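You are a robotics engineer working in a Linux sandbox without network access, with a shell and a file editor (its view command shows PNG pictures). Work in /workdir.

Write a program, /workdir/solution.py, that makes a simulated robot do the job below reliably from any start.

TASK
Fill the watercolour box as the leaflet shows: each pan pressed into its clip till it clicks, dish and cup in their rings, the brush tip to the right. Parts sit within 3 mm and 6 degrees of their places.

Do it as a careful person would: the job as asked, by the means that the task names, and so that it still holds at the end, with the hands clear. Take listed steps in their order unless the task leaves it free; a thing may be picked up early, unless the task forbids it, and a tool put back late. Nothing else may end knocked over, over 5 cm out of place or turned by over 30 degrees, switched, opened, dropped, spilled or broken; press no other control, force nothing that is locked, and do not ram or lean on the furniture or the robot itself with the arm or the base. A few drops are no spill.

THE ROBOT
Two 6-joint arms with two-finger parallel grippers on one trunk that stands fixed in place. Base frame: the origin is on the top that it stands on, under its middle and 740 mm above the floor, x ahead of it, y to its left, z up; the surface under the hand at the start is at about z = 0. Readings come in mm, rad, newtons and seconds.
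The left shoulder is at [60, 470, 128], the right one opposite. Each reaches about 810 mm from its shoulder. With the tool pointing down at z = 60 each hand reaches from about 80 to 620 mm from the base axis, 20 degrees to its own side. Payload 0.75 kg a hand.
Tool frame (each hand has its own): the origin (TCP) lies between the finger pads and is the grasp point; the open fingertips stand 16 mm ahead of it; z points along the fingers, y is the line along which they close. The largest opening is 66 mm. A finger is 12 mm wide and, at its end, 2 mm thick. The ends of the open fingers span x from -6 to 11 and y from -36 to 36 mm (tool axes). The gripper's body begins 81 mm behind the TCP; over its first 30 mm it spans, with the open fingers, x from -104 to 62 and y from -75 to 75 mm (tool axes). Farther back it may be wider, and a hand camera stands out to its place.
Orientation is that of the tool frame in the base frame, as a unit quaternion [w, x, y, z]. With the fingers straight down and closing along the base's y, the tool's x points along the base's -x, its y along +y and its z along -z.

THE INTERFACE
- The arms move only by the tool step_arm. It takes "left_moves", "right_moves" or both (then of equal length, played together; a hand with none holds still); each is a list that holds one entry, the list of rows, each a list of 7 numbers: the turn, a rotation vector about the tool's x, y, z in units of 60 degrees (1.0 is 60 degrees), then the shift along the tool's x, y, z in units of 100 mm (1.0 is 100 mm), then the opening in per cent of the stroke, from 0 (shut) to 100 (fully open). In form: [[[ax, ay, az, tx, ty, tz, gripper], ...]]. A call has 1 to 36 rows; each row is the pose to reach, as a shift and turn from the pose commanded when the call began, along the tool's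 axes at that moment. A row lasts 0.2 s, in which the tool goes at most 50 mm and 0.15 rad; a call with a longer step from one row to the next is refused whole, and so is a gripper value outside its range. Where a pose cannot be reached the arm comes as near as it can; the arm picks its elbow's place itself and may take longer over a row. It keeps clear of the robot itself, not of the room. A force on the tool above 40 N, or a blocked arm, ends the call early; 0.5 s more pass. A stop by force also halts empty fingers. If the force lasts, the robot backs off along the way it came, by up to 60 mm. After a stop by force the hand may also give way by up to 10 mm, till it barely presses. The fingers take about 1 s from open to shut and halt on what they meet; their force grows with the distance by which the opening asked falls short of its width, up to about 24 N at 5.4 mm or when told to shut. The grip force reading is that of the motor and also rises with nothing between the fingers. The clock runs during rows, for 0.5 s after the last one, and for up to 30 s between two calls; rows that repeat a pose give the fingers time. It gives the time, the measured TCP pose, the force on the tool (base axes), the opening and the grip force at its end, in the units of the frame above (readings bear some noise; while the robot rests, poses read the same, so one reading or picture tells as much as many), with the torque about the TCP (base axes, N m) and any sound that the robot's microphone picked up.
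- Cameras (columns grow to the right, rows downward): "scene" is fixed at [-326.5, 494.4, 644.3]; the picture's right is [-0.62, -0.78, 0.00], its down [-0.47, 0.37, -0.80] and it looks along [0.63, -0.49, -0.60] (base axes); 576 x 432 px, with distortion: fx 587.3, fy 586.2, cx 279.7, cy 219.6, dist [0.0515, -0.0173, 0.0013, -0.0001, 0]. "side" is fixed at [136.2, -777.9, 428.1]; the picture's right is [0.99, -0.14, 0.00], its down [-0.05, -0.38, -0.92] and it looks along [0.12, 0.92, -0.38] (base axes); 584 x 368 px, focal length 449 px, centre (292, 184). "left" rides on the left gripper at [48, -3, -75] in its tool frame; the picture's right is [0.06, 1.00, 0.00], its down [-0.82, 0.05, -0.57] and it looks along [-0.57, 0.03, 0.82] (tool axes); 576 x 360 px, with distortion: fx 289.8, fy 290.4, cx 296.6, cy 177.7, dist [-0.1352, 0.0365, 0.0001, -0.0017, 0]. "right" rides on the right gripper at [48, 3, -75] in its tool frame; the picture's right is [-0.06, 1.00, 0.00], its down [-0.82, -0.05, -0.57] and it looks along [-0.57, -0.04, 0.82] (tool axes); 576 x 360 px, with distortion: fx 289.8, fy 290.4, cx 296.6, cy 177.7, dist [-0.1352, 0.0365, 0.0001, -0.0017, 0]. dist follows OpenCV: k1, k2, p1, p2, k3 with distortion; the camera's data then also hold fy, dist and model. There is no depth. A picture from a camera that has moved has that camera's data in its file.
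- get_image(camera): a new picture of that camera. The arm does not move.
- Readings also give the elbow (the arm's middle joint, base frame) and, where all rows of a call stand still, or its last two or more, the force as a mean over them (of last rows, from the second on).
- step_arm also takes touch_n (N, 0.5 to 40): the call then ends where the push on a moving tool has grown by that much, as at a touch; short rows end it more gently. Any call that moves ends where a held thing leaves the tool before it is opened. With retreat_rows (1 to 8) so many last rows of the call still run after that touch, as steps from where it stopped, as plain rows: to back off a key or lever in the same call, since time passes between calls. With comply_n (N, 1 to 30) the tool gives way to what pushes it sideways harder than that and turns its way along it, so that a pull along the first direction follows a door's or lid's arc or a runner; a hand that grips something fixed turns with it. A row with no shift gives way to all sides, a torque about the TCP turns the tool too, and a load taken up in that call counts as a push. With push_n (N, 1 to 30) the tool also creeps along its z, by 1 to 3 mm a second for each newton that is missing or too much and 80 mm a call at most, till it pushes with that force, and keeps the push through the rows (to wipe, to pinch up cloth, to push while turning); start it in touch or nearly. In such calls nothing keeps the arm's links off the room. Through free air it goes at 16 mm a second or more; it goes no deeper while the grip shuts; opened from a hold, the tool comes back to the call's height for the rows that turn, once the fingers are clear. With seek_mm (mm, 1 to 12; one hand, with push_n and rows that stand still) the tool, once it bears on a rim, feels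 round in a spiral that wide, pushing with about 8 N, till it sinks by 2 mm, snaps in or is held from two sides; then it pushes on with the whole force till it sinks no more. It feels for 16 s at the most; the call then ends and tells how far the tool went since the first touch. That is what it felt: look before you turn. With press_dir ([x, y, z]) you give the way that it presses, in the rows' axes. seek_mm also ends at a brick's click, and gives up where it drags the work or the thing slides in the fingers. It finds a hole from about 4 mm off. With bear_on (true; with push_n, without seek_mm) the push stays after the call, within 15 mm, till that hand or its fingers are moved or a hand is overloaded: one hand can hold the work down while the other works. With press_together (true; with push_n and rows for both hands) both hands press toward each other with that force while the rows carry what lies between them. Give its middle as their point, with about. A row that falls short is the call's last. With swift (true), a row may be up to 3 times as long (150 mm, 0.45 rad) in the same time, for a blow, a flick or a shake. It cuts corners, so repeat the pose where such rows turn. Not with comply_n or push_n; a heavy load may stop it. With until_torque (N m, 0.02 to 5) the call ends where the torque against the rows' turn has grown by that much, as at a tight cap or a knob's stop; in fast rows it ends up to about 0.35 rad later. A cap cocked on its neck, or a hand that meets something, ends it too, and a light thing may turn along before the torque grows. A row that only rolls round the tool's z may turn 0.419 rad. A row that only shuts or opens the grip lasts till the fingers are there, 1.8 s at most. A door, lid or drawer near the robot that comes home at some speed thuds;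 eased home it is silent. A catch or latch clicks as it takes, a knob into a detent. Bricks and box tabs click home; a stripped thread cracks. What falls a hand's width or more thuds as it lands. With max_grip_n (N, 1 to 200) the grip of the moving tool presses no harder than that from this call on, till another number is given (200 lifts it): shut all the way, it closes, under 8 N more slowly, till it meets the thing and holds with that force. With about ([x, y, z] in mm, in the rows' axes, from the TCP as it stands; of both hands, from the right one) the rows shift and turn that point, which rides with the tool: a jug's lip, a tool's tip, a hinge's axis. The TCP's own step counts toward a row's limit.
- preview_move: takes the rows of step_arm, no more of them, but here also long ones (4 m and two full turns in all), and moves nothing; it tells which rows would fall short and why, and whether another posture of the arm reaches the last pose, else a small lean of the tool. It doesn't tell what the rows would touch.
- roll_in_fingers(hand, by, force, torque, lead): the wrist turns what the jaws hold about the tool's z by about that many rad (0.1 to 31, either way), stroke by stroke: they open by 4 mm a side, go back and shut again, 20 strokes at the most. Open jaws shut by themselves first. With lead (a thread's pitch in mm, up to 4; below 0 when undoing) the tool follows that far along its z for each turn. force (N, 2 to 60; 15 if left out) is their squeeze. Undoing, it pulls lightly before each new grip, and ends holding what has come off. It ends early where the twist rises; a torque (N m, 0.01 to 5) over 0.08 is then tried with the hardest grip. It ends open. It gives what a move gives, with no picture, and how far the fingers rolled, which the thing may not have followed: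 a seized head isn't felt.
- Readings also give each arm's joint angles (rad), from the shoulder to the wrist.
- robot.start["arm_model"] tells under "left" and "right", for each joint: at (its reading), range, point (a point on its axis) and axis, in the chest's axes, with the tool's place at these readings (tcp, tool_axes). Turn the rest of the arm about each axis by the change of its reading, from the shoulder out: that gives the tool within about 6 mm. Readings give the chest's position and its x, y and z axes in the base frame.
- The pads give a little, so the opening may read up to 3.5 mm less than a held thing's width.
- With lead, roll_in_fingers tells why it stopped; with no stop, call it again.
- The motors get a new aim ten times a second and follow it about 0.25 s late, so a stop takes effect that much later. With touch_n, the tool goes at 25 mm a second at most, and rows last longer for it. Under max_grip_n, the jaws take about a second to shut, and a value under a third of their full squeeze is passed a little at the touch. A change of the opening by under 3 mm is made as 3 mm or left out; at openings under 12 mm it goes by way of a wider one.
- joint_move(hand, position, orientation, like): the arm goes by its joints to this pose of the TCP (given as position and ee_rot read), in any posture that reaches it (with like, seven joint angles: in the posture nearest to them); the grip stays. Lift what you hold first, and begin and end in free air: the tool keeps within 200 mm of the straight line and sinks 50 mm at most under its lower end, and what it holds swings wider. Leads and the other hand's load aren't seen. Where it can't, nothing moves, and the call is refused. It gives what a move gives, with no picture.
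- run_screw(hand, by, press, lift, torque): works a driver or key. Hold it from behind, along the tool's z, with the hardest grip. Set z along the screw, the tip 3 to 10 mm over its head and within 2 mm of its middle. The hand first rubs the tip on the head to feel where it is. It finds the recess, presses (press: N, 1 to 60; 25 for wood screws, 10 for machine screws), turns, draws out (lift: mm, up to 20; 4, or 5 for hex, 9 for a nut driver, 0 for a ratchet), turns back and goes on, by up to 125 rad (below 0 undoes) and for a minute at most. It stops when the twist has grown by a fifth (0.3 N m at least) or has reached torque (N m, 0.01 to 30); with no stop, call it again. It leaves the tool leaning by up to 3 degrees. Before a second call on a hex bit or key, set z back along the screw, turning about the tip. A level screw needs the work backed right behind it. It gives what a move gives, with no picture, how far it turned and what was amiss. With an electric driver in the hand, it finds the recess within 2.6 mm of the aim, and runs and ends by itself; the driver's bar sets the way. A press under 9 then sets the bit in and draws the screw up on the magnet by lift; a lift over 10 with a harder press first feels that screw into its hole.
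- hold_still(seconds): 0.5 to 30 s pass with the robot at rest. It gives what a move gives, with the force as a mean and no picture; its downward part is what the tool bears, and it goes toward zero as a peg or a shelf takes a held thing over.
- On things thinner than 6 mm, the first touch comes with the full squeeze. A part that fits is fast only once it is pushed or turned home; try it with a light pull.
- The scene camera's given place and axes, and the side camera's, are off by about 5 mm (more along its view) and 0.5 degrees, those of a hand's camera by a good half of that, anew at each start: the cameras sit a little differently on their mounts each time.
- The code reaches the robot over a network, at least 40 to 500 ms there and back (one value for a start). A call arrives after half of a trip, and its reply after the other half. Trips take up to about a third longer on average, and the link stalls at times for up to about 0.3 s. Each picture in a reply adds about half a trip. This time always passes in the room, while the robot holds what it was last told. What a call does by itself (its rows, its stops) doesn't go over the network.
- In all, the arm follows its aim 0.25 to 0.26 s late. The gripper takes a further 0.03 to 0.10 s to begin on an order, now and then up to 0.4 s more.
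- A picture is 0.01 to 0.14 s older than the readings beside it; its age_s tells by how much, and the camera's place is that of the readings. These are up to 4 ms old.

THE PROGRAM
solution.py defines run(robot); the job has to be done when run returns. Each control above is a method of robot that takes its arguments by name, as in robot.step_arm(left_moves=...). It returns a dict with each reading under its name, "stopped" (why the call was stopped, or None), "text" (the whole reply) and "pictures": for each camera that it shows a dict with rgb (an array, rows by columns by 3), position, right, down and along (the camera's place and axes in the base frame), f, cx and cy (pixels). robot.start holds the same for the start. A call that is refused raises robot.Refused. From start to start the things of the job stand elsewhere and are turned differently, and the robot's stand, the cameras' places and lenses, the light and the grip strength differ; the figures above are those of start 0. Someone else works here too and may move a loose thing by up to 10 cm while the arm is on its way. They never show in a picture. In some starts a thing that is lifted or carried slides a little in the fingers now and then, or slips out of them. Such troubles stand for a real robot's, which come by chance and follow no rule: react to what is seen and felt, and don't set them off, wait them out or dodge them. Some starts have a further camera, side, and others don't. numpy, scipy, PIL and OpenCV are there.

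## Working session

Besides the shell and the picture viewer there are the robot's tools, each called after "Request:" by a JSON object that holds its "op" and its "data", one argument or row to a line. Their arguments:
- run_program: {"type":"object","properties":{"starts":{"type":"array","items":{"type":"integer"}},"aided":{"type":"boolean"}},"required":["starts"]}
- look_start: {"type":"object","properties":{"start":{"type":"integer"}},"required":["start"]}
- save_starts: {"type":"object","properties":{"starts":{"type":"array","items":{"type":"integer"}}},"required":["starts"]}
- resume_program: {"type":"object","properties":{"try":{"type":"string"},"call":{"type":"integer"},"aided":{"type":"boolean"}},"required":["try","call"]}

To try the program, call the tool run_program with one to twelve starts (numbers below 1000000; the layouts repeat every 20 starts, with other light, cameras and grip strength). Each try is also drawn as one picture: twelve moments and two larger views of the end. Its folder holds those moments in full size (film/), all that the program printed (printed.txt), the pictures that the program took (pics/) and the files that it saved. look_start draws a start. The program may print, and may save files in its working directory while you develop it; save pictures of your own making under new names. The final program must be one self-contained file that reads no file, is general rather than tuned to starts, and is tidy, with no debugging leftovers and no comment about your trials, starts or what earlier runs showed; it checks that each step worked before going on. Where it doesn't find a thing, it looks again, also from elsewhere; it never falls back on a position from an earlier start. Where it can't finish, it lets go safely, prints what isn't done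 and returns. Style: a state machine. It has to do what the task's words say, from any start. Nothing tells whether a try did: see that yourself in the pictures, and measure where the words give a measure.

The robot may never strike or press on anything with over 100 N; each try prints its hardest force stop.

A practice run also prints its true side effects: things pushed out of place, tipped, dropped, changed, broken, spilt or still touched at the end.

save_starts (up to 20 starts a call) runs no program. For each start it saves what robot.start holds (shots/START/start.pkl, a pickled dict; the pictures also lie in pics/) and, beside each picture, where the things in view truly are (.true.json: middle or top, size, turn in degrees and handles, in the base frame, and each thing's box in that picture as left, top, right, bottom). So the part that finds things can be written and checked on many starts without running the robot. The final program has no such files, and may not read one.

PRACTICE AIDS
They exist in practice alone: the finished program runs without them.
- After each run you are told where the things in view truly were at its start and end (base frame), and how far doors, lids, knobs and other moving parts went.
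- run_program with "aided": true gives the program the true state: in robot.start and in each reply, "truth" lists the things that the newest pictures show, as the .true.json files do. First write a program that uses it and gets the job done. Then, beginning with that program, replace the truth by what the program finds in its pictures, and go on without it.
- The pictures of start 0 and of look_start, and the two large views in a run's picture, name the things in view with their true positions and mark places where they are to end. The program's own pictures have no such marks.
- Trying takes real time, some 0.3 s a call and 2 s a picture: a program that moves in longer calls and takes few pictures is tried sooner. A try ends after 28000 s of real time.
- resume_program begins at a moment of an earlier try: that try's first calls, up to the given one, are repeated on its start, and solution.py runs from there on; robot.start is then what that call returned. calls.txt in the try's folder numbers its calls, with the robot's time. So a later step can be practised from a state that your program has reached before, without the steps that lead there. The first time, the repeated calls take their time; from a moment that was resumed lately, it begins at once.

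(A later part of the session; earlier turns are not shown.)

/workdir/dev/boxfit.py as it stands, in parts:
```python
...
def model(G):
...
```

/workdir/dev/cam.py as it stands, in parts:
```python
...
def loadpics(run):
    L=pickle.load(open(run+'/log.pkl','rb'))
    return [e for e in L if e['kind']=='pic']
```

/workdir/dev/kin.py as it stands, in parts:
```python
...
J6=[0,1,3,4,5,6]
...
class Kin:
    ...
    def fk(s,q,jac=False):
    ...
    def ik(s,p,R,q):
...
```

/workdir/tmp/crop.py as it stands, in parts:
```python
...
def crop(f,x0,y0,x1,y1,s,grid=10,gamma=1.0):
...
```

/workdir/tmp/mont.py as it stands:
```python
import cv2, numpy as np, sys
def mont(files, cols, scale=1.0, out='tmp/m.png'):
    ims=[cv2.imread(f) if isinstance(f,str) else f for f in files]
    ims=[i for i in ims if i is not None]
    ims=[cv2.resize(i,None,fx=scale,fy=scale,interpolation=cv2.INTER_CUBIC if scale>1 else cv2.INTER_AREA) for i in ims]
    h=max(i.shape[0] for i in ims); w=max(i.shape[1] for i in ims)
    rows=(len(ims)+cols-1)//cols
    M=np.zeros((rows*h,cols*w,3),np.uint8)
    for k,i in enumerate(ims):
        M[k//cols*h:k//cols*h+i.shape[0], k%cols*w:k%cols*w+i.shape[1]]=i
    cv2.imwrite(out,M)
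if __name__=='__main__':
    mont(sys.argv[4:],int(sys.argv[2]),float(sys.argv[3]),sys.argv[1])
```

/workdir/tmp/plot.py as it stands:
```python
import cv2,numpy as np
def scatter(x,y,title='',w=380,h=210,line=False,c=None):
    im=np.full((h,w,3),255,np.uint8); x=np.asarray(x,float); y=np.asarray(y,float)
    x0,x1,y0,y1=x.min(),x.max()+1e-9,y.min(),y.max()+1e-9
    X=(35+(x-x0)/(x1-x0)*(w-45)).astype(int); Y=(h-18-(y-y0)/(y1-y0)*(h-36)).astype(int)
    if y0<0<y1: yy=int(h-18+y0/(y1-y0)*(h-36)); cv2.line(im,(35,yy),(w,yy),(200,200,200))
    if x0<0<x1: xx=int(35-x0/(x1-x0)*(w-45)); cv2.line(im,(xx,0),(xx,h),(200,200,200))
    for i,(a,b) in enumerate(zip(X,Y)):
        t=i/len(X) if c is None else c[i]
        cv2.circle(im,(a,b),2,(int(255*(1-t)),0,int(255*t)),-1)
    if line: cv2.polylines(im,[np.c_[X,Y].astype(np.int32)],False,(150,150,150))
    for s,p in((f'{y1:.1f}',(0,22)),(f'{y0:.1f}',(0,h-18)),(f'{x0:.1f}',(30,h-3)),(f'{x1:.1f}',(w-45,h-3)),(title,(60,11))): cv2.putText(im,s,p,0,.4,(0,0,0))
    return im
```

View /workdir/tmp/a.png

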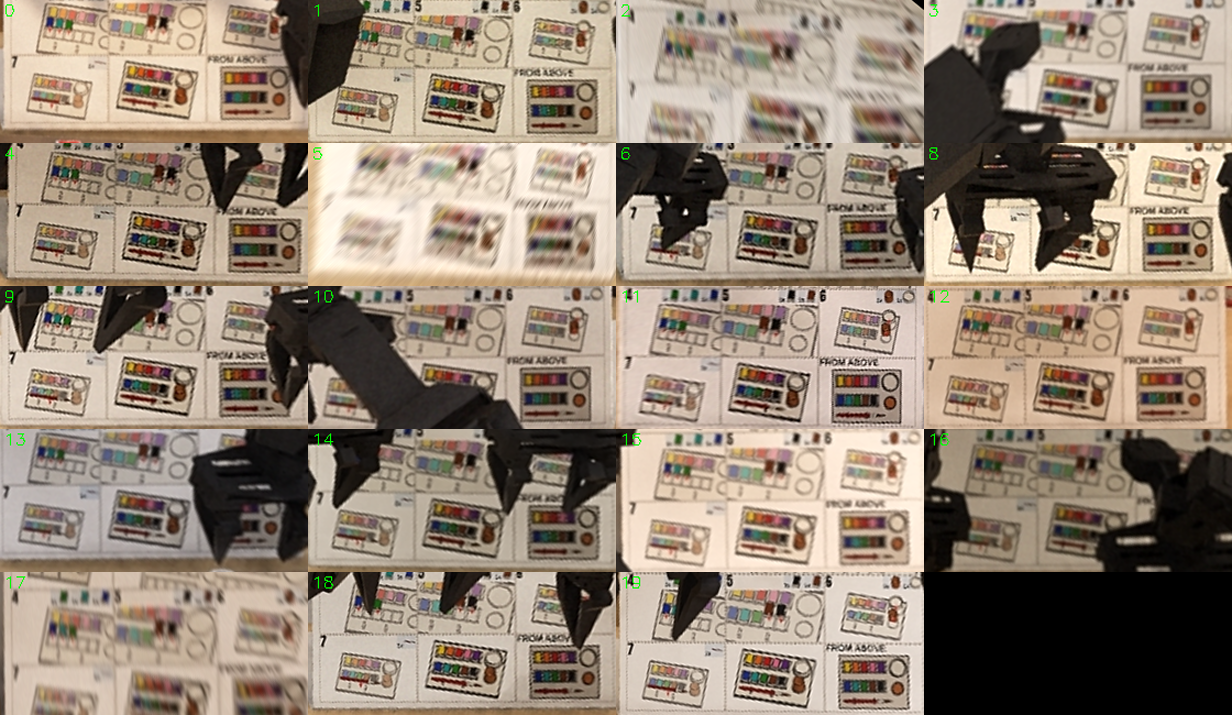

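```bash
cd /workdir; export OMP_NUM_THREADS=1 OPENBLAS_NUM_THREADS=1; cat > tmp/f2.py <<'E'
import sys; sys.path[:0]=['dev','tmp']
from kin import *; import pickle
from plot import scatter; from mont import mont
np.set_printoptions(suppress=True,linewidth=220,precision=2)
L=pickle.load(open('runs/005_start11/log.pkl','rb'))
st=L[0]['reply']; K=Kin(st,'left')
M=[e for e in L if e['kind']=='move' and e['arm']=='left']
D=[]
for i,e in enumerate(M[3:119]):
    r=e['reply']; q=np.array(r['left_joint angles'])[J6]
    qc=K.ik(e['p'],e['R'],q); p,R,J,_=K.fk(q,True)
    tau=J.T@np.r_[np.array(r['left_force'])/1000,r['left_ft_torque']]
    D.append(np.r_[(qc-q)*1e3,tau,np.array(r['left_position'])-p,q*1e3,qc*1e3])
D=np.array(D)
print(M[40]['reply']['text'])
print('pos-fk std',D[:,12:15].std(0))
for j in range(6):
    A=np.c_[D[:,j],np.ones(len(D))]; x=np.linalg.lstsq(A,D[:,6+j],rcond=None)[0]; print(j,x*[1000,1],(A@x-D[:,6+j]).std())
mont([scatter(D[:,j],D[:,6+j]*10,f'j{j} tau*10 vs qc-q') for j in range(6)],3,1,'tmp/a.png')
E
python3 tmp/f2.py
```

```text
clock: 52.2
left_position: [329.1, 8.1, 67.2]
left_ee_rot: [0.04, 0.704, 0.707, -0.057]
left_force: [-0.3, 0.3, 1.8]
left_mean force: [0.24, -0.18, 1.51]
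left_ft_torque: [-0.05, -0.07, -0.05]
left_gripper_width: 66.0
left_grip_force: 0.0
left_joint angles: [1.009, 0.62, 0.0, 1.196, 0.098, 1.225, -0.586]
left_elbow: [178.8, 281.9, 337.9]
right_position: [249.0, -420.4, 227.5]
right_ee_rot: [0.001, 0.001, 1.0, 0.009]
right_force: [1.5, 0.7, -0.2]
right_mean force: [0.43, 0.33, 0.03]
right_ft_torque: [0.0, -0.01, -0.01]
right_gripper_width: 66.0
right_grip_force: 0.1
right_joint angles: [0.241, -0.548, 0.0, 2.079, 0.017, 1.606, 0.243]
right_elbow: [-43.1, -495.2, 415.1]
left joints allow a turn about the tool's z of: [2.443, -3.491]
chest position: [-0.2, 0.0, 128.2]
chest axes: [[1.0, 0.0, 0.0], [0.0, 1.0, 0.0], [0.0, 0.0, 1.0]]
pos-fk std [0.29 0.27 0.34]
0 [-33.44   0.01] 0.2511582484336456
1 [-19.97  -0.37] 0.8002415795315035
2 [-158.15   -1.43] 0.9120378663287477
3 [-8.49  0.01] 0.10968736086479727
4 [-43.78  -0.11] 0.9710475264712755
5 [-6.93  0.  ] 0.04060950888634305
```

View /workdir/tmp/a.png

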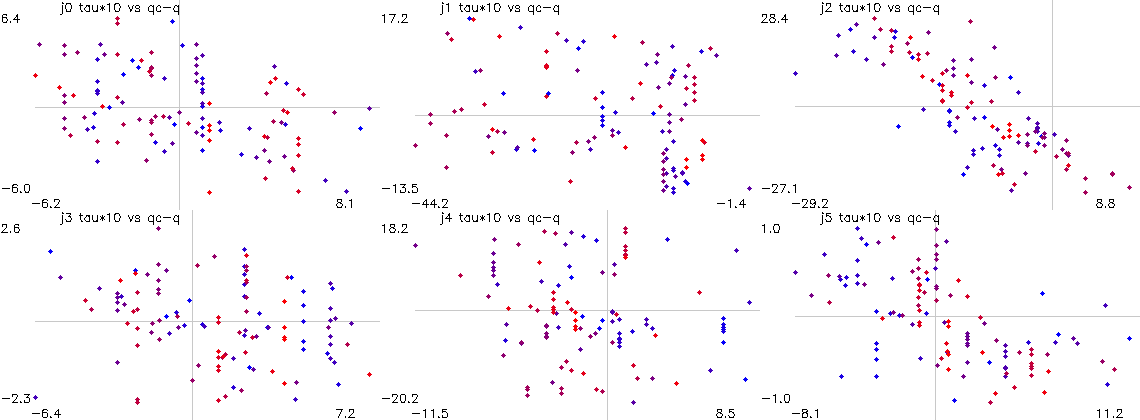

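```bash
cd /workdir; export OMP_NUM_THREADS=1 OPENBLAS_NUM_THREADS=1; cat > tmp/g1.py <<'E'
import sys; sys.path[:0]=['dev','tmp']
from cam import *; from mont import mont; from crop import crop
E=loadpics('runs/004_start12')
ims=[]
for i in (84,87,88,90):
    e=E[i]; print(e['g'],e['reply'].get('left_gripper_width'),e['state']['left_gripper_width'],list(e['reply'])[:8])
    ims.append(crop(e['reply']['pictures'][e['cam']]['rgb'][...,::-1].copy(),0,0,576,360,1,grid=20,gamma=.6))
mont(ims,2,1,'tmp/a.png')
print({k:v for k,v in e['reply']['pictures']['left'].items() if k!='rgb'})
E
python3 tmp/g1.py
```

```text
100 None 66.0 ['stopped', 'text', 'taken', 'truth', 'pictures']
45 None 30.0 ['stopped', 'text', 'taken', 'truth', 'pictures']
30 None 20.0 ['stopped', 'text', 'taken', 'truth', 'pictures']
0 None 0.0 ['stopped', 'text', 'taken', 'truth', 'pictures']
{'position': array([203.3, 399.4, 305. ]), 'right': array([-0.0628,  0.998 , -0.004 ]), 'down': array([0.8131, 0.0535, 0.5797]), 'along': array([ 0.5787,  0.0331, -0.8148]), 'f': 289.8, 'cx': 296.6, 'cy': 177.7, 'fy': 290.4, 'dist': array([-1.352e-01,  3.650e-02,  1.000e-04, -1.700e-03,  0.000e+00]), 'model': 'radial', 'age_s': 0.043}
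```

View /workdir/tmp/a.png

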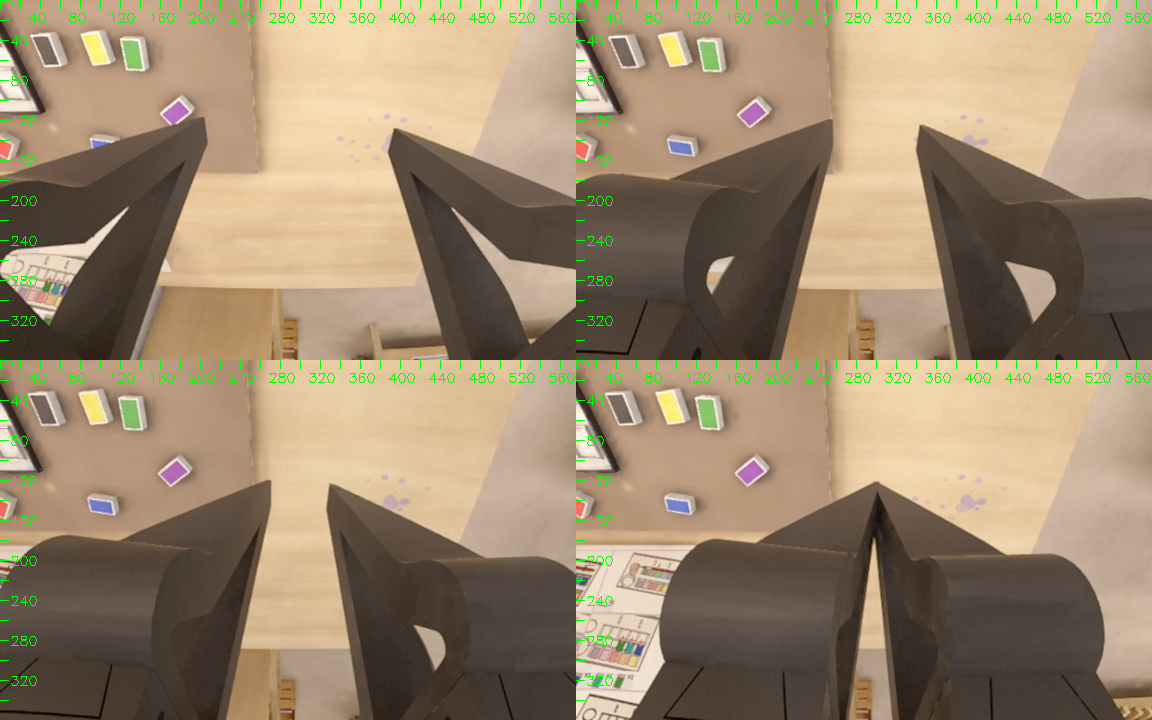

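```bash
cd /workdir; python3 tmp/mont.py tmp/a.png 5 0.5 $(for s in $(seq 0 19); do echo shots/$s/pics/000_left.png; done)
```

```text
(no output)
```

View /workdir/tmp/a.png

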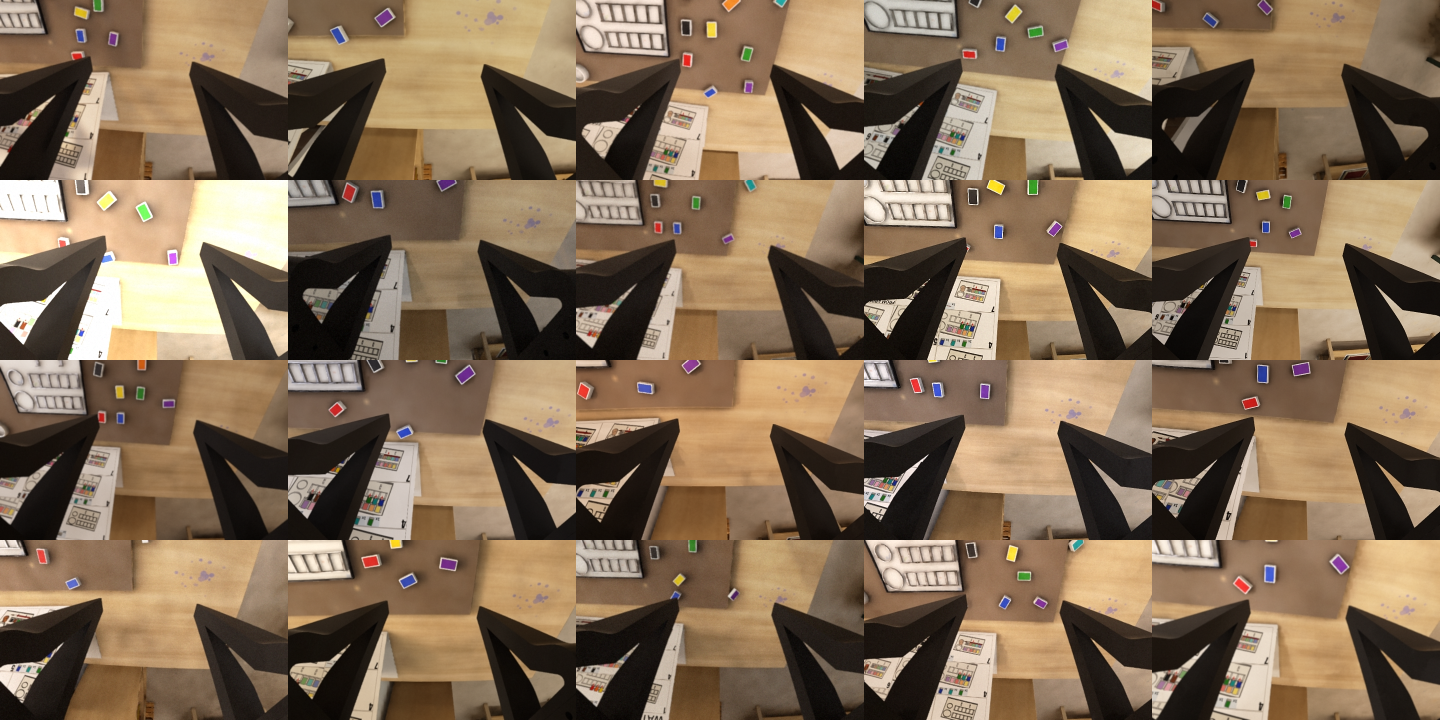

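```bash
mkdir -p /workdir/src; cd /workdir; cat > src/a_core.py <<'E'
"""Fill the watercolour box: ten pans, the dish, the cup and the brush.

Lengths are in mm, poses are 4 x 4 matrices in the base frame, and a twist is a
shift and a rotation vector. The hand cameras measure each thing against a model
of its edges; the box doubles as the target on which the arms are calibrated.
"""
from collections import namedtuple
from itertools import product

import cv2
import numpy as np
from scipy.optimize import linear_sum_assignment

X, Y, Z = np.eye(3)
DEG = np.pi / 180


# ---------------------------------------------------------------- geometry

def pose(rotation=np.eye(3), position=(0, 0, 0)):
    T = np.eye(4)
    T[:3, :3], T[:3, 3] = rotation, position
    return T


def shift(x, y, z):
    return pose(position=(x, y, z))


def turn(axis, angle):
    return pose(cv2.Rodrigues(np.asarray(axis, float) * angle)[0])


def twist(x):
    return pose(cv2.Rodrigues(np.array(x[3:], float))[0], x[:3])


def untwist(T):
    R = T[:3, :3]
    sine = np.array([R[2, 1] - R[1, 2], R[0, 2] - R[2, 0], R[1, 0] - R[0, 1]]) / 2
    angle = np.arctan2(np.linalg.norm(sine), (np.trace(R) - 1) / 2)
    vector = sine / np.sinc(angle / np.pi) if angle < 3 else cv2.Rodrigues(R.copy())[0].ravel()
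    return np.r_[T[:3, 3], vector]


def inv(T):
    return pose(T[:3, :3].T, -T[:3, :3].T @ T[:3, 3])


def place(T, points):
    return np.asarray(points, float) @ T[:3, :3].T + T[:3, 3]


def adjoint(T):
    """Takes a twist in the frame T to the frame that T is given in."""
    R = T[:3, :3]
    return np.block([[R, np.cross(T[:3, 3], R.T).T], [np.zeros((3, 3)), R]])


def unit(v):
    return v / (np.linalg.norm(v, axis=-1, keepdims=True) + 1e-12)


def wrap(angle):
    return (angle + np.pi) % (2 * np.pi) - np.pi


def heading(v):
    return np.arctan2(v[1], v[0])


def between(a, b):
    return np.arccos(np.clip(unit(a) @ unit(b), -1, 1))


def nearest_rotation(M):
    u, _, vt = np.linalg.svd(M)
    return u @ np.diag([1, 1, np.linalg.det(u @ vt)]) @ vt


def from_quaternion(q):
    v = np.array(q[1:], float)
    return turn(unit(v), 2 * np.arctan2(np.linalg.norm(v), q[0]))[:3, :3]


def to_quaternion(T):
    vector = untwist(T)[3:]
    half = np.linalg.norm(vector) / 2
    return [float(np.cos(half)), *map(float, unit(vector) * np.sin(half))]


def downward(position, yaw=0.0, lean=0.0):
    """The tool pointing down; its camera looks along yaw, and lean swings the tip that way."""
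    return shift(*position) @ turn(Z, yaw) @ turn(Y, np.pi - lean)


def spread(mm, degrees):
    """The covariance of a twist from its standard deviations."""
    return np.diag(np.r_[np.ones(3) * mm, np.ones(3) * degrees * DEG] ** 2)


def grid(*axes):
    return np.array(list(product(*axes)), float)


# ---------------------------------------------------------------- pictures

def camera_pose(picture):
    axes = np.array([picture['right'], picture['down'], picture['along']], float).T
    return pose(nearest_rotation(axes), picture['position'])


class View:
    """A picture with the pose of its camera and a mask of what must not be used in it."""

    def __init__(self, picture, T):
        self.T = T
        self.rgb = cv2.GaussianBlur(np.asarray(picture['rgb'], np.float32), (0, 0), 0.6)
        self.focal = np.array([picture['f'], picture.get('fy', picture['f'])])
        self.centre = np.array([picture['cx'], picture['cy']])
        self.dist = np.array(picture.get('dist', np.zeros(5)), float)
        self.mask = np.zeros(self.rgb.shape[:2], np.uint8)
        self.white = max(np.percentile(self.rgb[:170].mean(2), 98), 60.0)

    @property
    def eye(self):
        return self.T[:3, 3]

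    def project(self, points):
        """Pixels of points; those far outside the field of view stay outside the picture."""
        c = (np.asarray(points, float) - self.eye) @ self.T[:3, :3]
        depth = np.maximum(c[..., 2], np.hypot(c[..., 0], c[..., 1]) / 2.2 + 1e-9)
        x, y = c[..., 0] / depth, c[..., 1] / depth
        k1, k2, p1, p2, k3 = self.dist
        r2 = x * x + y * y
        gain = 1 + r2 * (k1 + r2 * (k2 + r2 * k3))
        u = x * gain + 2 * p1 * x * y + p2 * (r2 + 2 * x * x)
        v = y * gain + 2 * p2 * x * y + p1 * (r2 + 2 * y * y)
        return np.stack([u, v], -1) * self.focal + self.centre

    def flat(self, pixels):
        """Pixels as x / z and y / z in the camera's frame."""
        seen = ((np.asarray(pixels, float) - self.centre) / self.focal).reshape(-1, 1, 2)
        return cv2.undistortPointsIter(seen, np.eye(3), self.dist, None, None, (3, 30, 1e-8))[:, 0]

    def rays(self, pixels):
        flat = self.flat(pixels)
        return unit(np.c_[flat, np.ones(len(flat))]) @ self.T[:3, :3].T

    def on_level(self, pixels, z):
        rays = self.rays(pixels)
        return self.eye + rays * ((z - self.eye[2]) / np.minimum(rays[:, 2], -0.05))[:, None]

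    def sample(self, pixels, image=None, method=cv2.INTER_LINEAR):
        """Values at a table (rows, columns, 2) of pixels."""
        return cv2.remap(self.rgb if image is None else image, pixels.astype(np.float32), None,
                         method, borderMode=cv2.BORDER_REPLICATE)

    def usable(self, pixels, mask=None):
        mask = self.mask if mask is None else mask
        last = np.array(mask.shape[::-1]) - 3
        inner = np.clip(pixels, 2, last)
        index = np.rint(inner).astype(int)
        return (inner == pixels).all(-1) & (mask[index[..., 1], index[..., 0]] == 0)

    def covering(self, bodies, margin=3):
        """The view's mask with the outlines of convex bodies added."""
        mask = self.mask.copy()
        for points in bodies:
            if ((points - self.eye) @ self.T[:3, 2]).min() > 1:
                hull = cv2.convexHull(np.rint(self.project(points)).astype(np.int32))
                cv2.fillConvexPoly(mask, hull, 1)
                cv2.polylines(mask, [hull], True, 1, 2 * margin)
        return mask


# ---------------------------------------------------------------- fitting edges

# Points on the edges of a model, the way that each edge runs, the way across it, and
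# which side is the brighter: +1 the one that 'across' points to, -1 the other, 0 unknown.
Edges = namedtuple('Edges', 'points along across bright')
# A fitted pose, the covariance of its twist, the share of the edges in view that lie
# where they should, and the number of those.
Fit = namedtuple('Fit', 'T cov score count')


def line(a, b, across, bright, pitch=2.0):
    a, b = np.asarray(a, float), np.asarray(b, float)
    count = max(2, int(np.linalg.norm(b - a) / pitch) + 1)
    ones = np.ones((count, 1))
    return Edges(np.linspace(a, b, count), ones * unit(b - a), ones * across, ones[:, 0] * bright)


def circle(centre, radius, bright, count=48):
    angles = np.arange(count) * 2 * np.pi / count
    out = np.c_[np.cos(angles), np.sin(angles), np.zeros(count)]
    return Edges(np.asarray(centre) + radius * out, np.cross(Z, out), out, np.full(count, float(bright)))


def join(parts):
    return Edges(*map(np.concatenate, zip(*parts)))


def only(edges, keep):
    return Edges(*(field[keep] for field in edges))


def drawn(view, model, T, mask):
    """The model's edges in view, their pixels, and the pixel normals toward the bright side."""
    edges = model(place(inv(T), view.eye))
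    pixels = view.project(place(T, edges.points))
    keep = view.usable(pixels, mask)
    edges, pixels = only(edges, keep), pixels[keep]
    along = unit(view.project(place(T, edges.points + 0.3 * edges.along)) - pixels)
    normals = along[:, ::-1] * [1, -1]
    across = view.project(place(T, edges.points + 0.3 * edges.across)) - pixels
    side = np.where((across * normals).sum(1) < 0, -1, 1) * np.where(edges.bright < 0, -1, 1)
    return edges, pixels, normals * side[:, None]


def find_edges(view, edges, pixels, normals, reach, mask):
    """Along each normal: the offset of the likeliest edge, its weight and its sense."""
    steps = np.arange(-reach - 1, reach + 1.01, 0.5)
    spots = pixels[:, None] + steps[:, None] * normals[:, None]
    profile = view.sample(spots, method=cv2.INTER_CUBIC)
    slope = profile[:, 2:] - profile[:, :-2]
    sense = np.where(slope.sum(2) < 0, -1.0, 1.0)
    strength = np.sqrt((slope ** 2).mean(2)) / view.white
    strength *= np.where(edges.bright[:, None] == 0, 1, sense)
    before, middle, after = strength[:, :-2], strength[:, 1:-1], strength[:, 2:]
    steps = steps[2:-2]
    merit = middle / (abs(middle) + 0.06) * np.exp(-0.5 * (steps / reach) ** 2)
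    merit *= (middle >= before) & (middle > after) & (middle > 0.014)
    merit *= view.usable(spots[:, 2:-2], mask)
    best = np.arange(len(pixels)), merit.argmax(1)
    bend = np.minimum(before[best] - 2 * middle[best] + after[best], -1e-9)
    offset = steps[best[1]] + np.clip(0.25 * (before[best] - after[best]) / bend, -0.5, 0.5)
    weight = (merit[best] > 0) * middle[best] / (abs(middle[best]) + 0.04)
    return offset, weight, sense[:, 1:-1][best]


def fit(view, model, prior, cov, reaches=(6, 4, 3, 2, 2), mask=None, start=None):
    """Fits a model's pose to the picture, with a Gaussian prior on its twist.

    Blur and glare move each edge toward its dark side; that is fitted along with the pose.
    """
    known = np.zeros((7, 7))
    known[:6, :6], known[6, 6] = np.linalg.inv(cov), 4.0
    state = np.r_[np.zeros(6) if start is None else untwist(inv(prior) @ start), 0.0]
    nudges = np.r_[np.full(3, 0.05), np.full(3, 0.001)]
    for reach in reaches:
        T = prior @ twist(state)
        edges, pixels, normals = drawn(view, model, T, mask)
        if len(pixels) < 12:
            return Fit(prior, cov, 0.0, 0)
        offset, weight, sense = find_edges(view, edges, pixels, normals, reach, mask)
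        nudged = [prior @ twist(state[:6] + d) for d in np.diag(nudges)]
        J = np.array([((view.project(place(N, edges.points)) - pixels) * normals).sum(1)
                      for N in nudged]).T / nudges
        J = np.c_[J, -sense]
        offset += sense * state[6]
        step = np.zeros(7)
        for scale in (reach, reach / 2, reach / 4, reach / 4):
            weighted = J.T * (weight / (1 + ((offset - J @ step) / scale) ** 2))
            information = weighted @ J + known
            step = np.linalg.solve(information, weighted @ offset - known @ state)
        state += step
    good = (weight > 0) & (abs(offset - J @ step) < 0.8)
    return Fit(prior @ twist(state), np.linalg.inv(information)[:6, :6], good.mean(), int(good.sum()))


def sweep(view, model, T, twists, blur=1.5, mask=None):
    """Of the poses T @ twist, the one whose edges meet the most contrast."""
    edges, _, normals = drawn(view, model, T, mask)
    if len(normals) < 12:
        return T
    every = slice(None, None, len(normals) // 300 + 1)
    edges, normals = only(edges, every), normals[every]
    grey = cv2.GaussianBlur(view.rgb.mean(2), (0, 0), blur) * (blur / view.white)
    slopes = np.dstack(np.gradient(grey)[::-1])
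    poses = np.array([T @ twist(x) for x in twists])
    pixels = view.project(edges.points @ poses[:, :3, :3].transpose(0, 2, 1) + poses[:, None, :3, 3])
    contrast = (view.sample(pixels, slopes) * normals).sum(2)
    contrast = np.where(edges.bright == 0, abs(contrast), contrast)
    return poses[(np.tanh(contrast / 0.08) * view.usable(pixels, mask)).sum(1).argmax()]
E
cat > tmp/g2.py <<'E'
import sys,pickle; sys.path[:0]=['dev','tmp','src']
from a_core import *
from scipy.optimize import least_squares
from mont import mont
# fit the finger outline + mount per camera
sets=[]
for run in('004_start0','004_start12','004_start4','004_start5'):
    L=pickle.load(open(f'runs/{run}/log.pkl','rb')); st=L[0]['reply']; E=[e for e in L if e['kind']=='pic']
    for arm,i0 in(('left',84),('right',91)):
        M=inv(pose(from_quaternion(st[arm+'_ee_rot']),st[arm+'_position']))@camera_pose(st['pictures'][arm])
        sets.append((M,[(E[i]['reply']['pictures'][arm],E[i]['state'][arm+'_gripper_width']) for i in range(i0,i0+5)]))
def mk(G,w):
    parts=[]
    for s in(1,-1):
        P=lambda x,y,z:np.array([x,s*(w/2+y),z])
        A,A2,B,C,D=P(G[0],G[1],16),P(G[0],0,16),P(-G[0],0,16),P(G[2],G[3],-24),P(G[4],G[5],-24)
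        parts+=[line(A+.05*(C-A),C,X,1,1.5),line(A2+.15*(B-A2),A2+.85*(B-A2),-s*Y,1,.7),line(B+.05*(D-B),D,-s*Y,1,1.5)]
    return join(parts)
G=np.array([4.5,1.5,14,14,-14,0.])
tw=grid(np.arange(-7,7.1,1),np.arange(-7,7.1,1),np.arange(-6,6.1,2),[0],[0],[0])
Ts=[]
for M,pics in sets:
    v=View(pics[0][0],M); m=lambda e:mk(G,66); T=sweep(v,m,np.eye(4),tw); f=fit(v,m,np.eye(4),spread(3,.3),start=T); Ts.append(untwist(f.T)); print(untwist(f.T).round(3),f.score)
Ts=np.array(Ts)
for it,reach in enumerate((8,5,3,2,2)):
    O=[]
    for k,(M,pics) in enumerate(sets):
        for p,w in pics:
            v=View(p,M); e=mk(G,w); T=twist(Ts[k]); 
            if it==0: pass
            ed,px,n=drawn(v,lambda _:e,T,None); keep=v.usable(v.project(place(T,e.points)))
            off,wt,se=find_edges(v,ed,px,n,reach,None); t=np.linspace(0,1,len(keep))
            O.append((k,v,w,keep,px+off[:,None]*n,n,wt,len(keep)))
    import a_core
    counts=[len(line(*a).points) for a in []]
    base=mk(G,66).points; G0=G.copy()
    def pts(Gx,w):
        out=[];ns=iter(NS)
        for s in(1,-1):
            P=lambda x,y,z:np.array([x,s*(w/2+y),z])
            A,A2,B,C,D=P(Gx[0],Gx[1],16),P(Gx[0],0,16),P(-Gx[0],0,16),P(Gx[2],Gx[3],-24),P(Gx[4],Gx[5],-24)
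            for a,b in((A+.05*(C-A),C),(A2+.15*(B-A2),A2+.85*(B-A2)),(B+.05*(D-B),D)): out.append(np.linspace(a,b,next(ns)))
        return np.concatenate(out)
    A,A2,B,C,D=[np.array(x,float) for x in((G[0],G[1],16),(G[0],0,16),(-G[0],0,16),(G[2],G[3],-24),(G[4],G[5],-24))]
    NS=[len(line(A+.05*(C-A),C,X,1,1.5).points),len(line(A2+.15*(B-A2),A2+.85*(B-A2),Y,1,.7).points),len(line(B+.05*(D-B),D,Y,1,1.5).points)]*2
    def res(x):
        Gx=x[:6]; t=x[6:].reshape(-1,6); r=[]; PP={w:pts(Gx,w) for w in set(o[2] for o in O)}
        for k,v,w,keep,q,n,wt,_ in O: r.append((((v.project(place(twist(t[k]),PP[w][keep]))-q)*n).sum(1)-.3)*wt)
        return np.r_[np.concatenate(r),(t/np.r_[3,3,3,.005,.005,.005]).ravel()*.5]
    s=least_squares(res,np.r_[G,Ts.ravel()],loss='cauchy',f_scale=reach/4,x_scale=np.r_[[1]*6,[1,1,1,.005,.005,.005]*8],max_nfev=6)
    G=s.x[:6]; Ts=s.x[6:].reshape(-1,6); print(G.round(2),np.median(abs(s.fun)))
print((Ts*[1,1,1,57,57,57]).round(2))
ims=[]
for k in(0,3):
  for j in(0,3):
    M,pics=sets[k]; p,w=pics[j]; v=View(p,M); im=cv2.resize(p['rgb'][80:260,100:500,::-1],None,fx=1.5,fy=1.5)
    for u in v.project(place(twist(Ts[k]),mk(G,w).points)): cv2.circle(im,tuple(np.rint((u-[100,80]+.5)*1.5-.5).astype(int)),1,(0,255,0),-1)
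    ims.append(im)
mont(ims,2,1,'tmp/a.png')
out=[]
for s in range(20):
    st=pickle.load(open(f'shots/{s}/start.pkl','rb'))
    for arm in('left','right'):
        M=inv(pose(from_quaternion(st[arm+'_ee_rot']),st[arm+'_position']))@camera_pose(st['pictures'][arm])
        v=View(st['pictures'][arm],M); e=mk(G,66); m=lambda _:e; T=sweep(v,m,np.eye(4),tw); f=fit(v,m,np.eye(4),spread(3,.3),start=T); out.append(np.r_[untwist(f.T)*[1,1,1,57,57,57],f.score])
out=np.array(out); np.set_printoptions(suppress=True); print(out.mean(0).round(2),out.std(0).round(2),out[:,6].round(2)); print(out[0::2].mean(0).round(2),out[1::2].mean(0).round(2))
E
export OMP_NUM_THREADS=1 OPENBLAS_NUM_THREADS=1; time python3 tmp/g2.py
```

```text
Traceback (most recent call last):
  File "/workdir/tmp/g2.py", line 23, in <module>
    v=View(pics[0][0],M); m=lambda e:mk(G,66); T=sweep(v,m,np.eye(4),tw); f=fit(v,m,np.eye(4),spread(3,.3),start=T); Ts.append(untwist(f.T)); print(untwist(f.T).round(3),f.score)
                                                                            ~~~^^^^^^^^^^^^^^^^^^^^^^^^^^^^^^^^^^^^
  File "/workdir/src/a_core.py", line 252, in fit
    T = prior @ twist(state)
                ~~~~~^^^^^^^
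  File "/workdir/src/a_core.py", line 35, in twist
    return pose(cv2.Rodrigues(np.array(x[3:], float))[0], x[:3])
                ~~~~~~~~~~~~~^^^^^^^^^^^^^^^^^^^^^^^^
cv2.error: OpenCV(4.12.0) /io/opencv/modules/calib3d/src/calibration_base.cpp:131: error: (-2:Unspecified error) in function 'void cv::Rodrigues(cv::InputArray, cv::OutputArray, cv::OutputArray)'
> Input matrix must be 1x3 or 3x1 for a rotation vector, or 3x3 for a rotation matrix:
>     '((srcSz == Size(3, 1) || srcSz == Size(1, 3)) && srccn == 1) || (srcSz == Size(1, 1) && srccn == 3) || (srcSz == Size(3, 3) && srccn == 1)'
> where
>     'srcSz' is [1 x 4]


real	0m2.495s
user	0m1.297s
sys	0m0.929s
```

View /workdir/tmp/a.png

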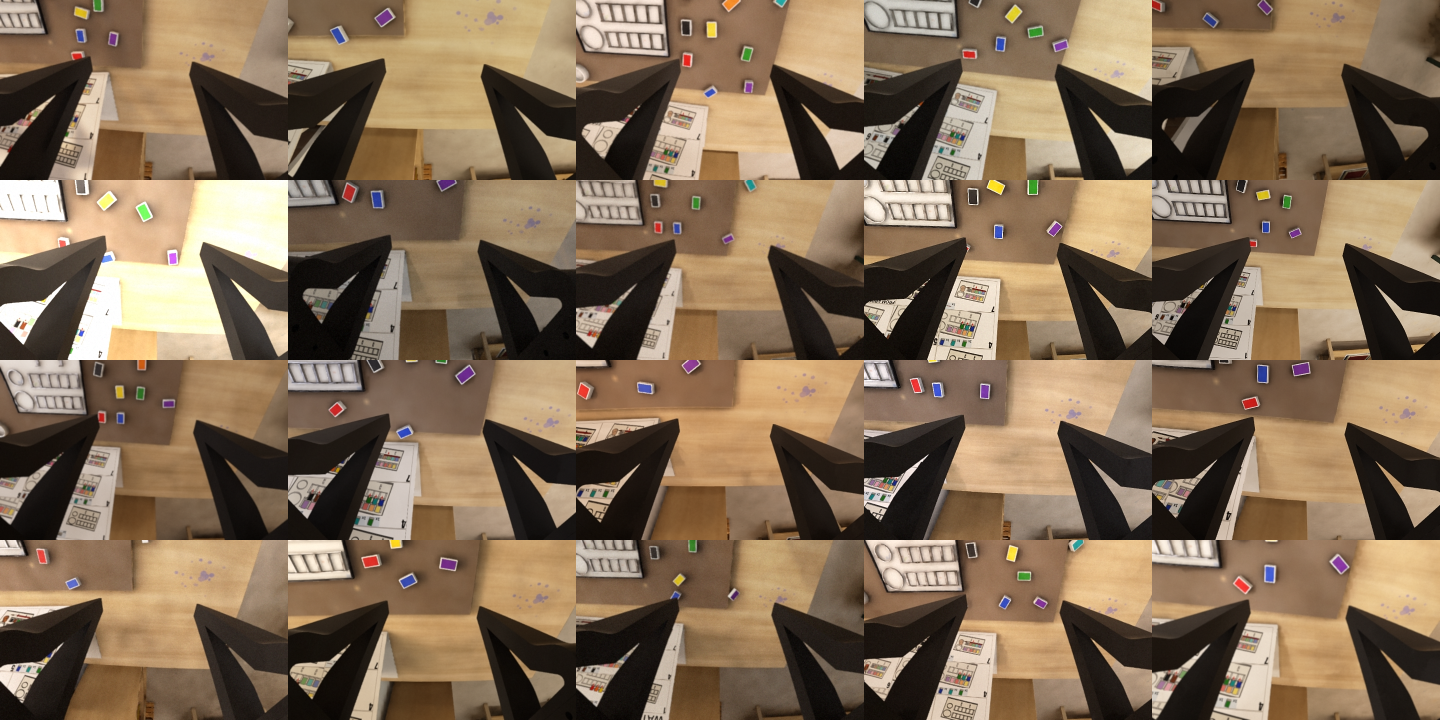

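```bash
cd /workdir; sed -i 's/cv2.Rodrigues(np.array(x\[3:\], float))/cv2.Rodrigues(np.array(x[3:6], float))/' src/a_core.py; export OMP_NUM_THREADS=1 OPENBLAS_NUM_THREADS=1; time python3 tmp/g2.py
```

```text
[ 5.892e+00 -4.550e+00 -4.809e+00  2.000e-03  1.000e-03 -4.000e-03] 0.7
[ 3.542e+00 -1.910e-01 -2.436e+00 -0.000e+00 -1.000e-03 -1.000e-03] 0.7692307692307693
[ 1.722e+00  1.415e+00  4.940e-01  1.000e-03 -1.000e-03  1.000e-03] 0.7384615384615385
[ 7.968e+00 -1.220e+00 -3.440e+00 -2.000e-03  8.000e-03 -0.000e+00] 0.7692307692307693
[ 8.480e-01 -1.964e+00  4.880e+00  1.000e-03 -2.000e-03 -1.000e-03] 0.7615384615384615
[ 5.777e+00  1.154e+00 -1.619e+00  1.000e-03  3.000e-03 -6.000e-03] 0.7307692307692307
[ 4.666e+00  4.553e+00 -1.457e+00  0.000e+00  1.000e-03  6.000e-03] 0.7692307692307693
[ 4.586e+00  4.340e-01 -2.709e+00 -1.000e-03  1.000e-03  1.000e-03] 0.7538461538461538
[  5.19   1.85  14.13  16.57 -17.64   3.26] 0.15031117885270262
[  5.03   1.83  13.17  18.77 -18.89   3.81] 0.10573645054890857
[  5.02   1.95  13.12  19.02 -18.89   3.82] 0.10639614189722915
[  5.01   1.98  13.12  19.01 -18.87   3.82] 0.10697304817150811
[  5.01   1.97  13.12  19.02 -18.88   3.82] 0.10696426356272987
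[[ 5.3  -4.56 -4.63  0.13  0.07 -0.17]
 [ 2.79 -0.33 -1.92 -0.19 -0.08 -0.14]
 [ 0.94  1.44  1.04  0.09 -0.06  0.03]
 [ 7.38 -1.21 -2.79 -0.05  0.34  0.06]
 [ 0.06 -1.77  5.44  0.47 -0.13  0.16]
 [ 5.2   0.98 -1.33 -0.3   0.12 -0.53]
 [ 4.05  4.48 -1.2  -0.13 -0.05  0.16]
 [ 3.93  0.18 -2.29 -0.52 -0.05 -0.17]]
[ 3.31 -0.11  0.13  0.02  0.02 -0.01  0.98] [1.96 2.03 2.66 0.15 0.12 0.17 0.04] [0.99 0.93 1.   1.   0.99 0.98 1.   0.99 1.   0.98 1.   0.99 1.   1.
 0.99 1.   1.   0.99 1.   0.99 0.96 0.99 1.   0.95 1.   1.   0.99 0.99
 0.99 0.74 0.99 1.   1.   1.   0.99 0.99 1.   1.   1.   1.  ]
[ 2.79 -0.39  0.2   0.12  0.01  0.03  0.99] [ 3.83  0.16  0.07 -0.08  0.04 -0.04  0.98]
real	0m27.300s
user	0m25.840s
sys	0m1.590s
```

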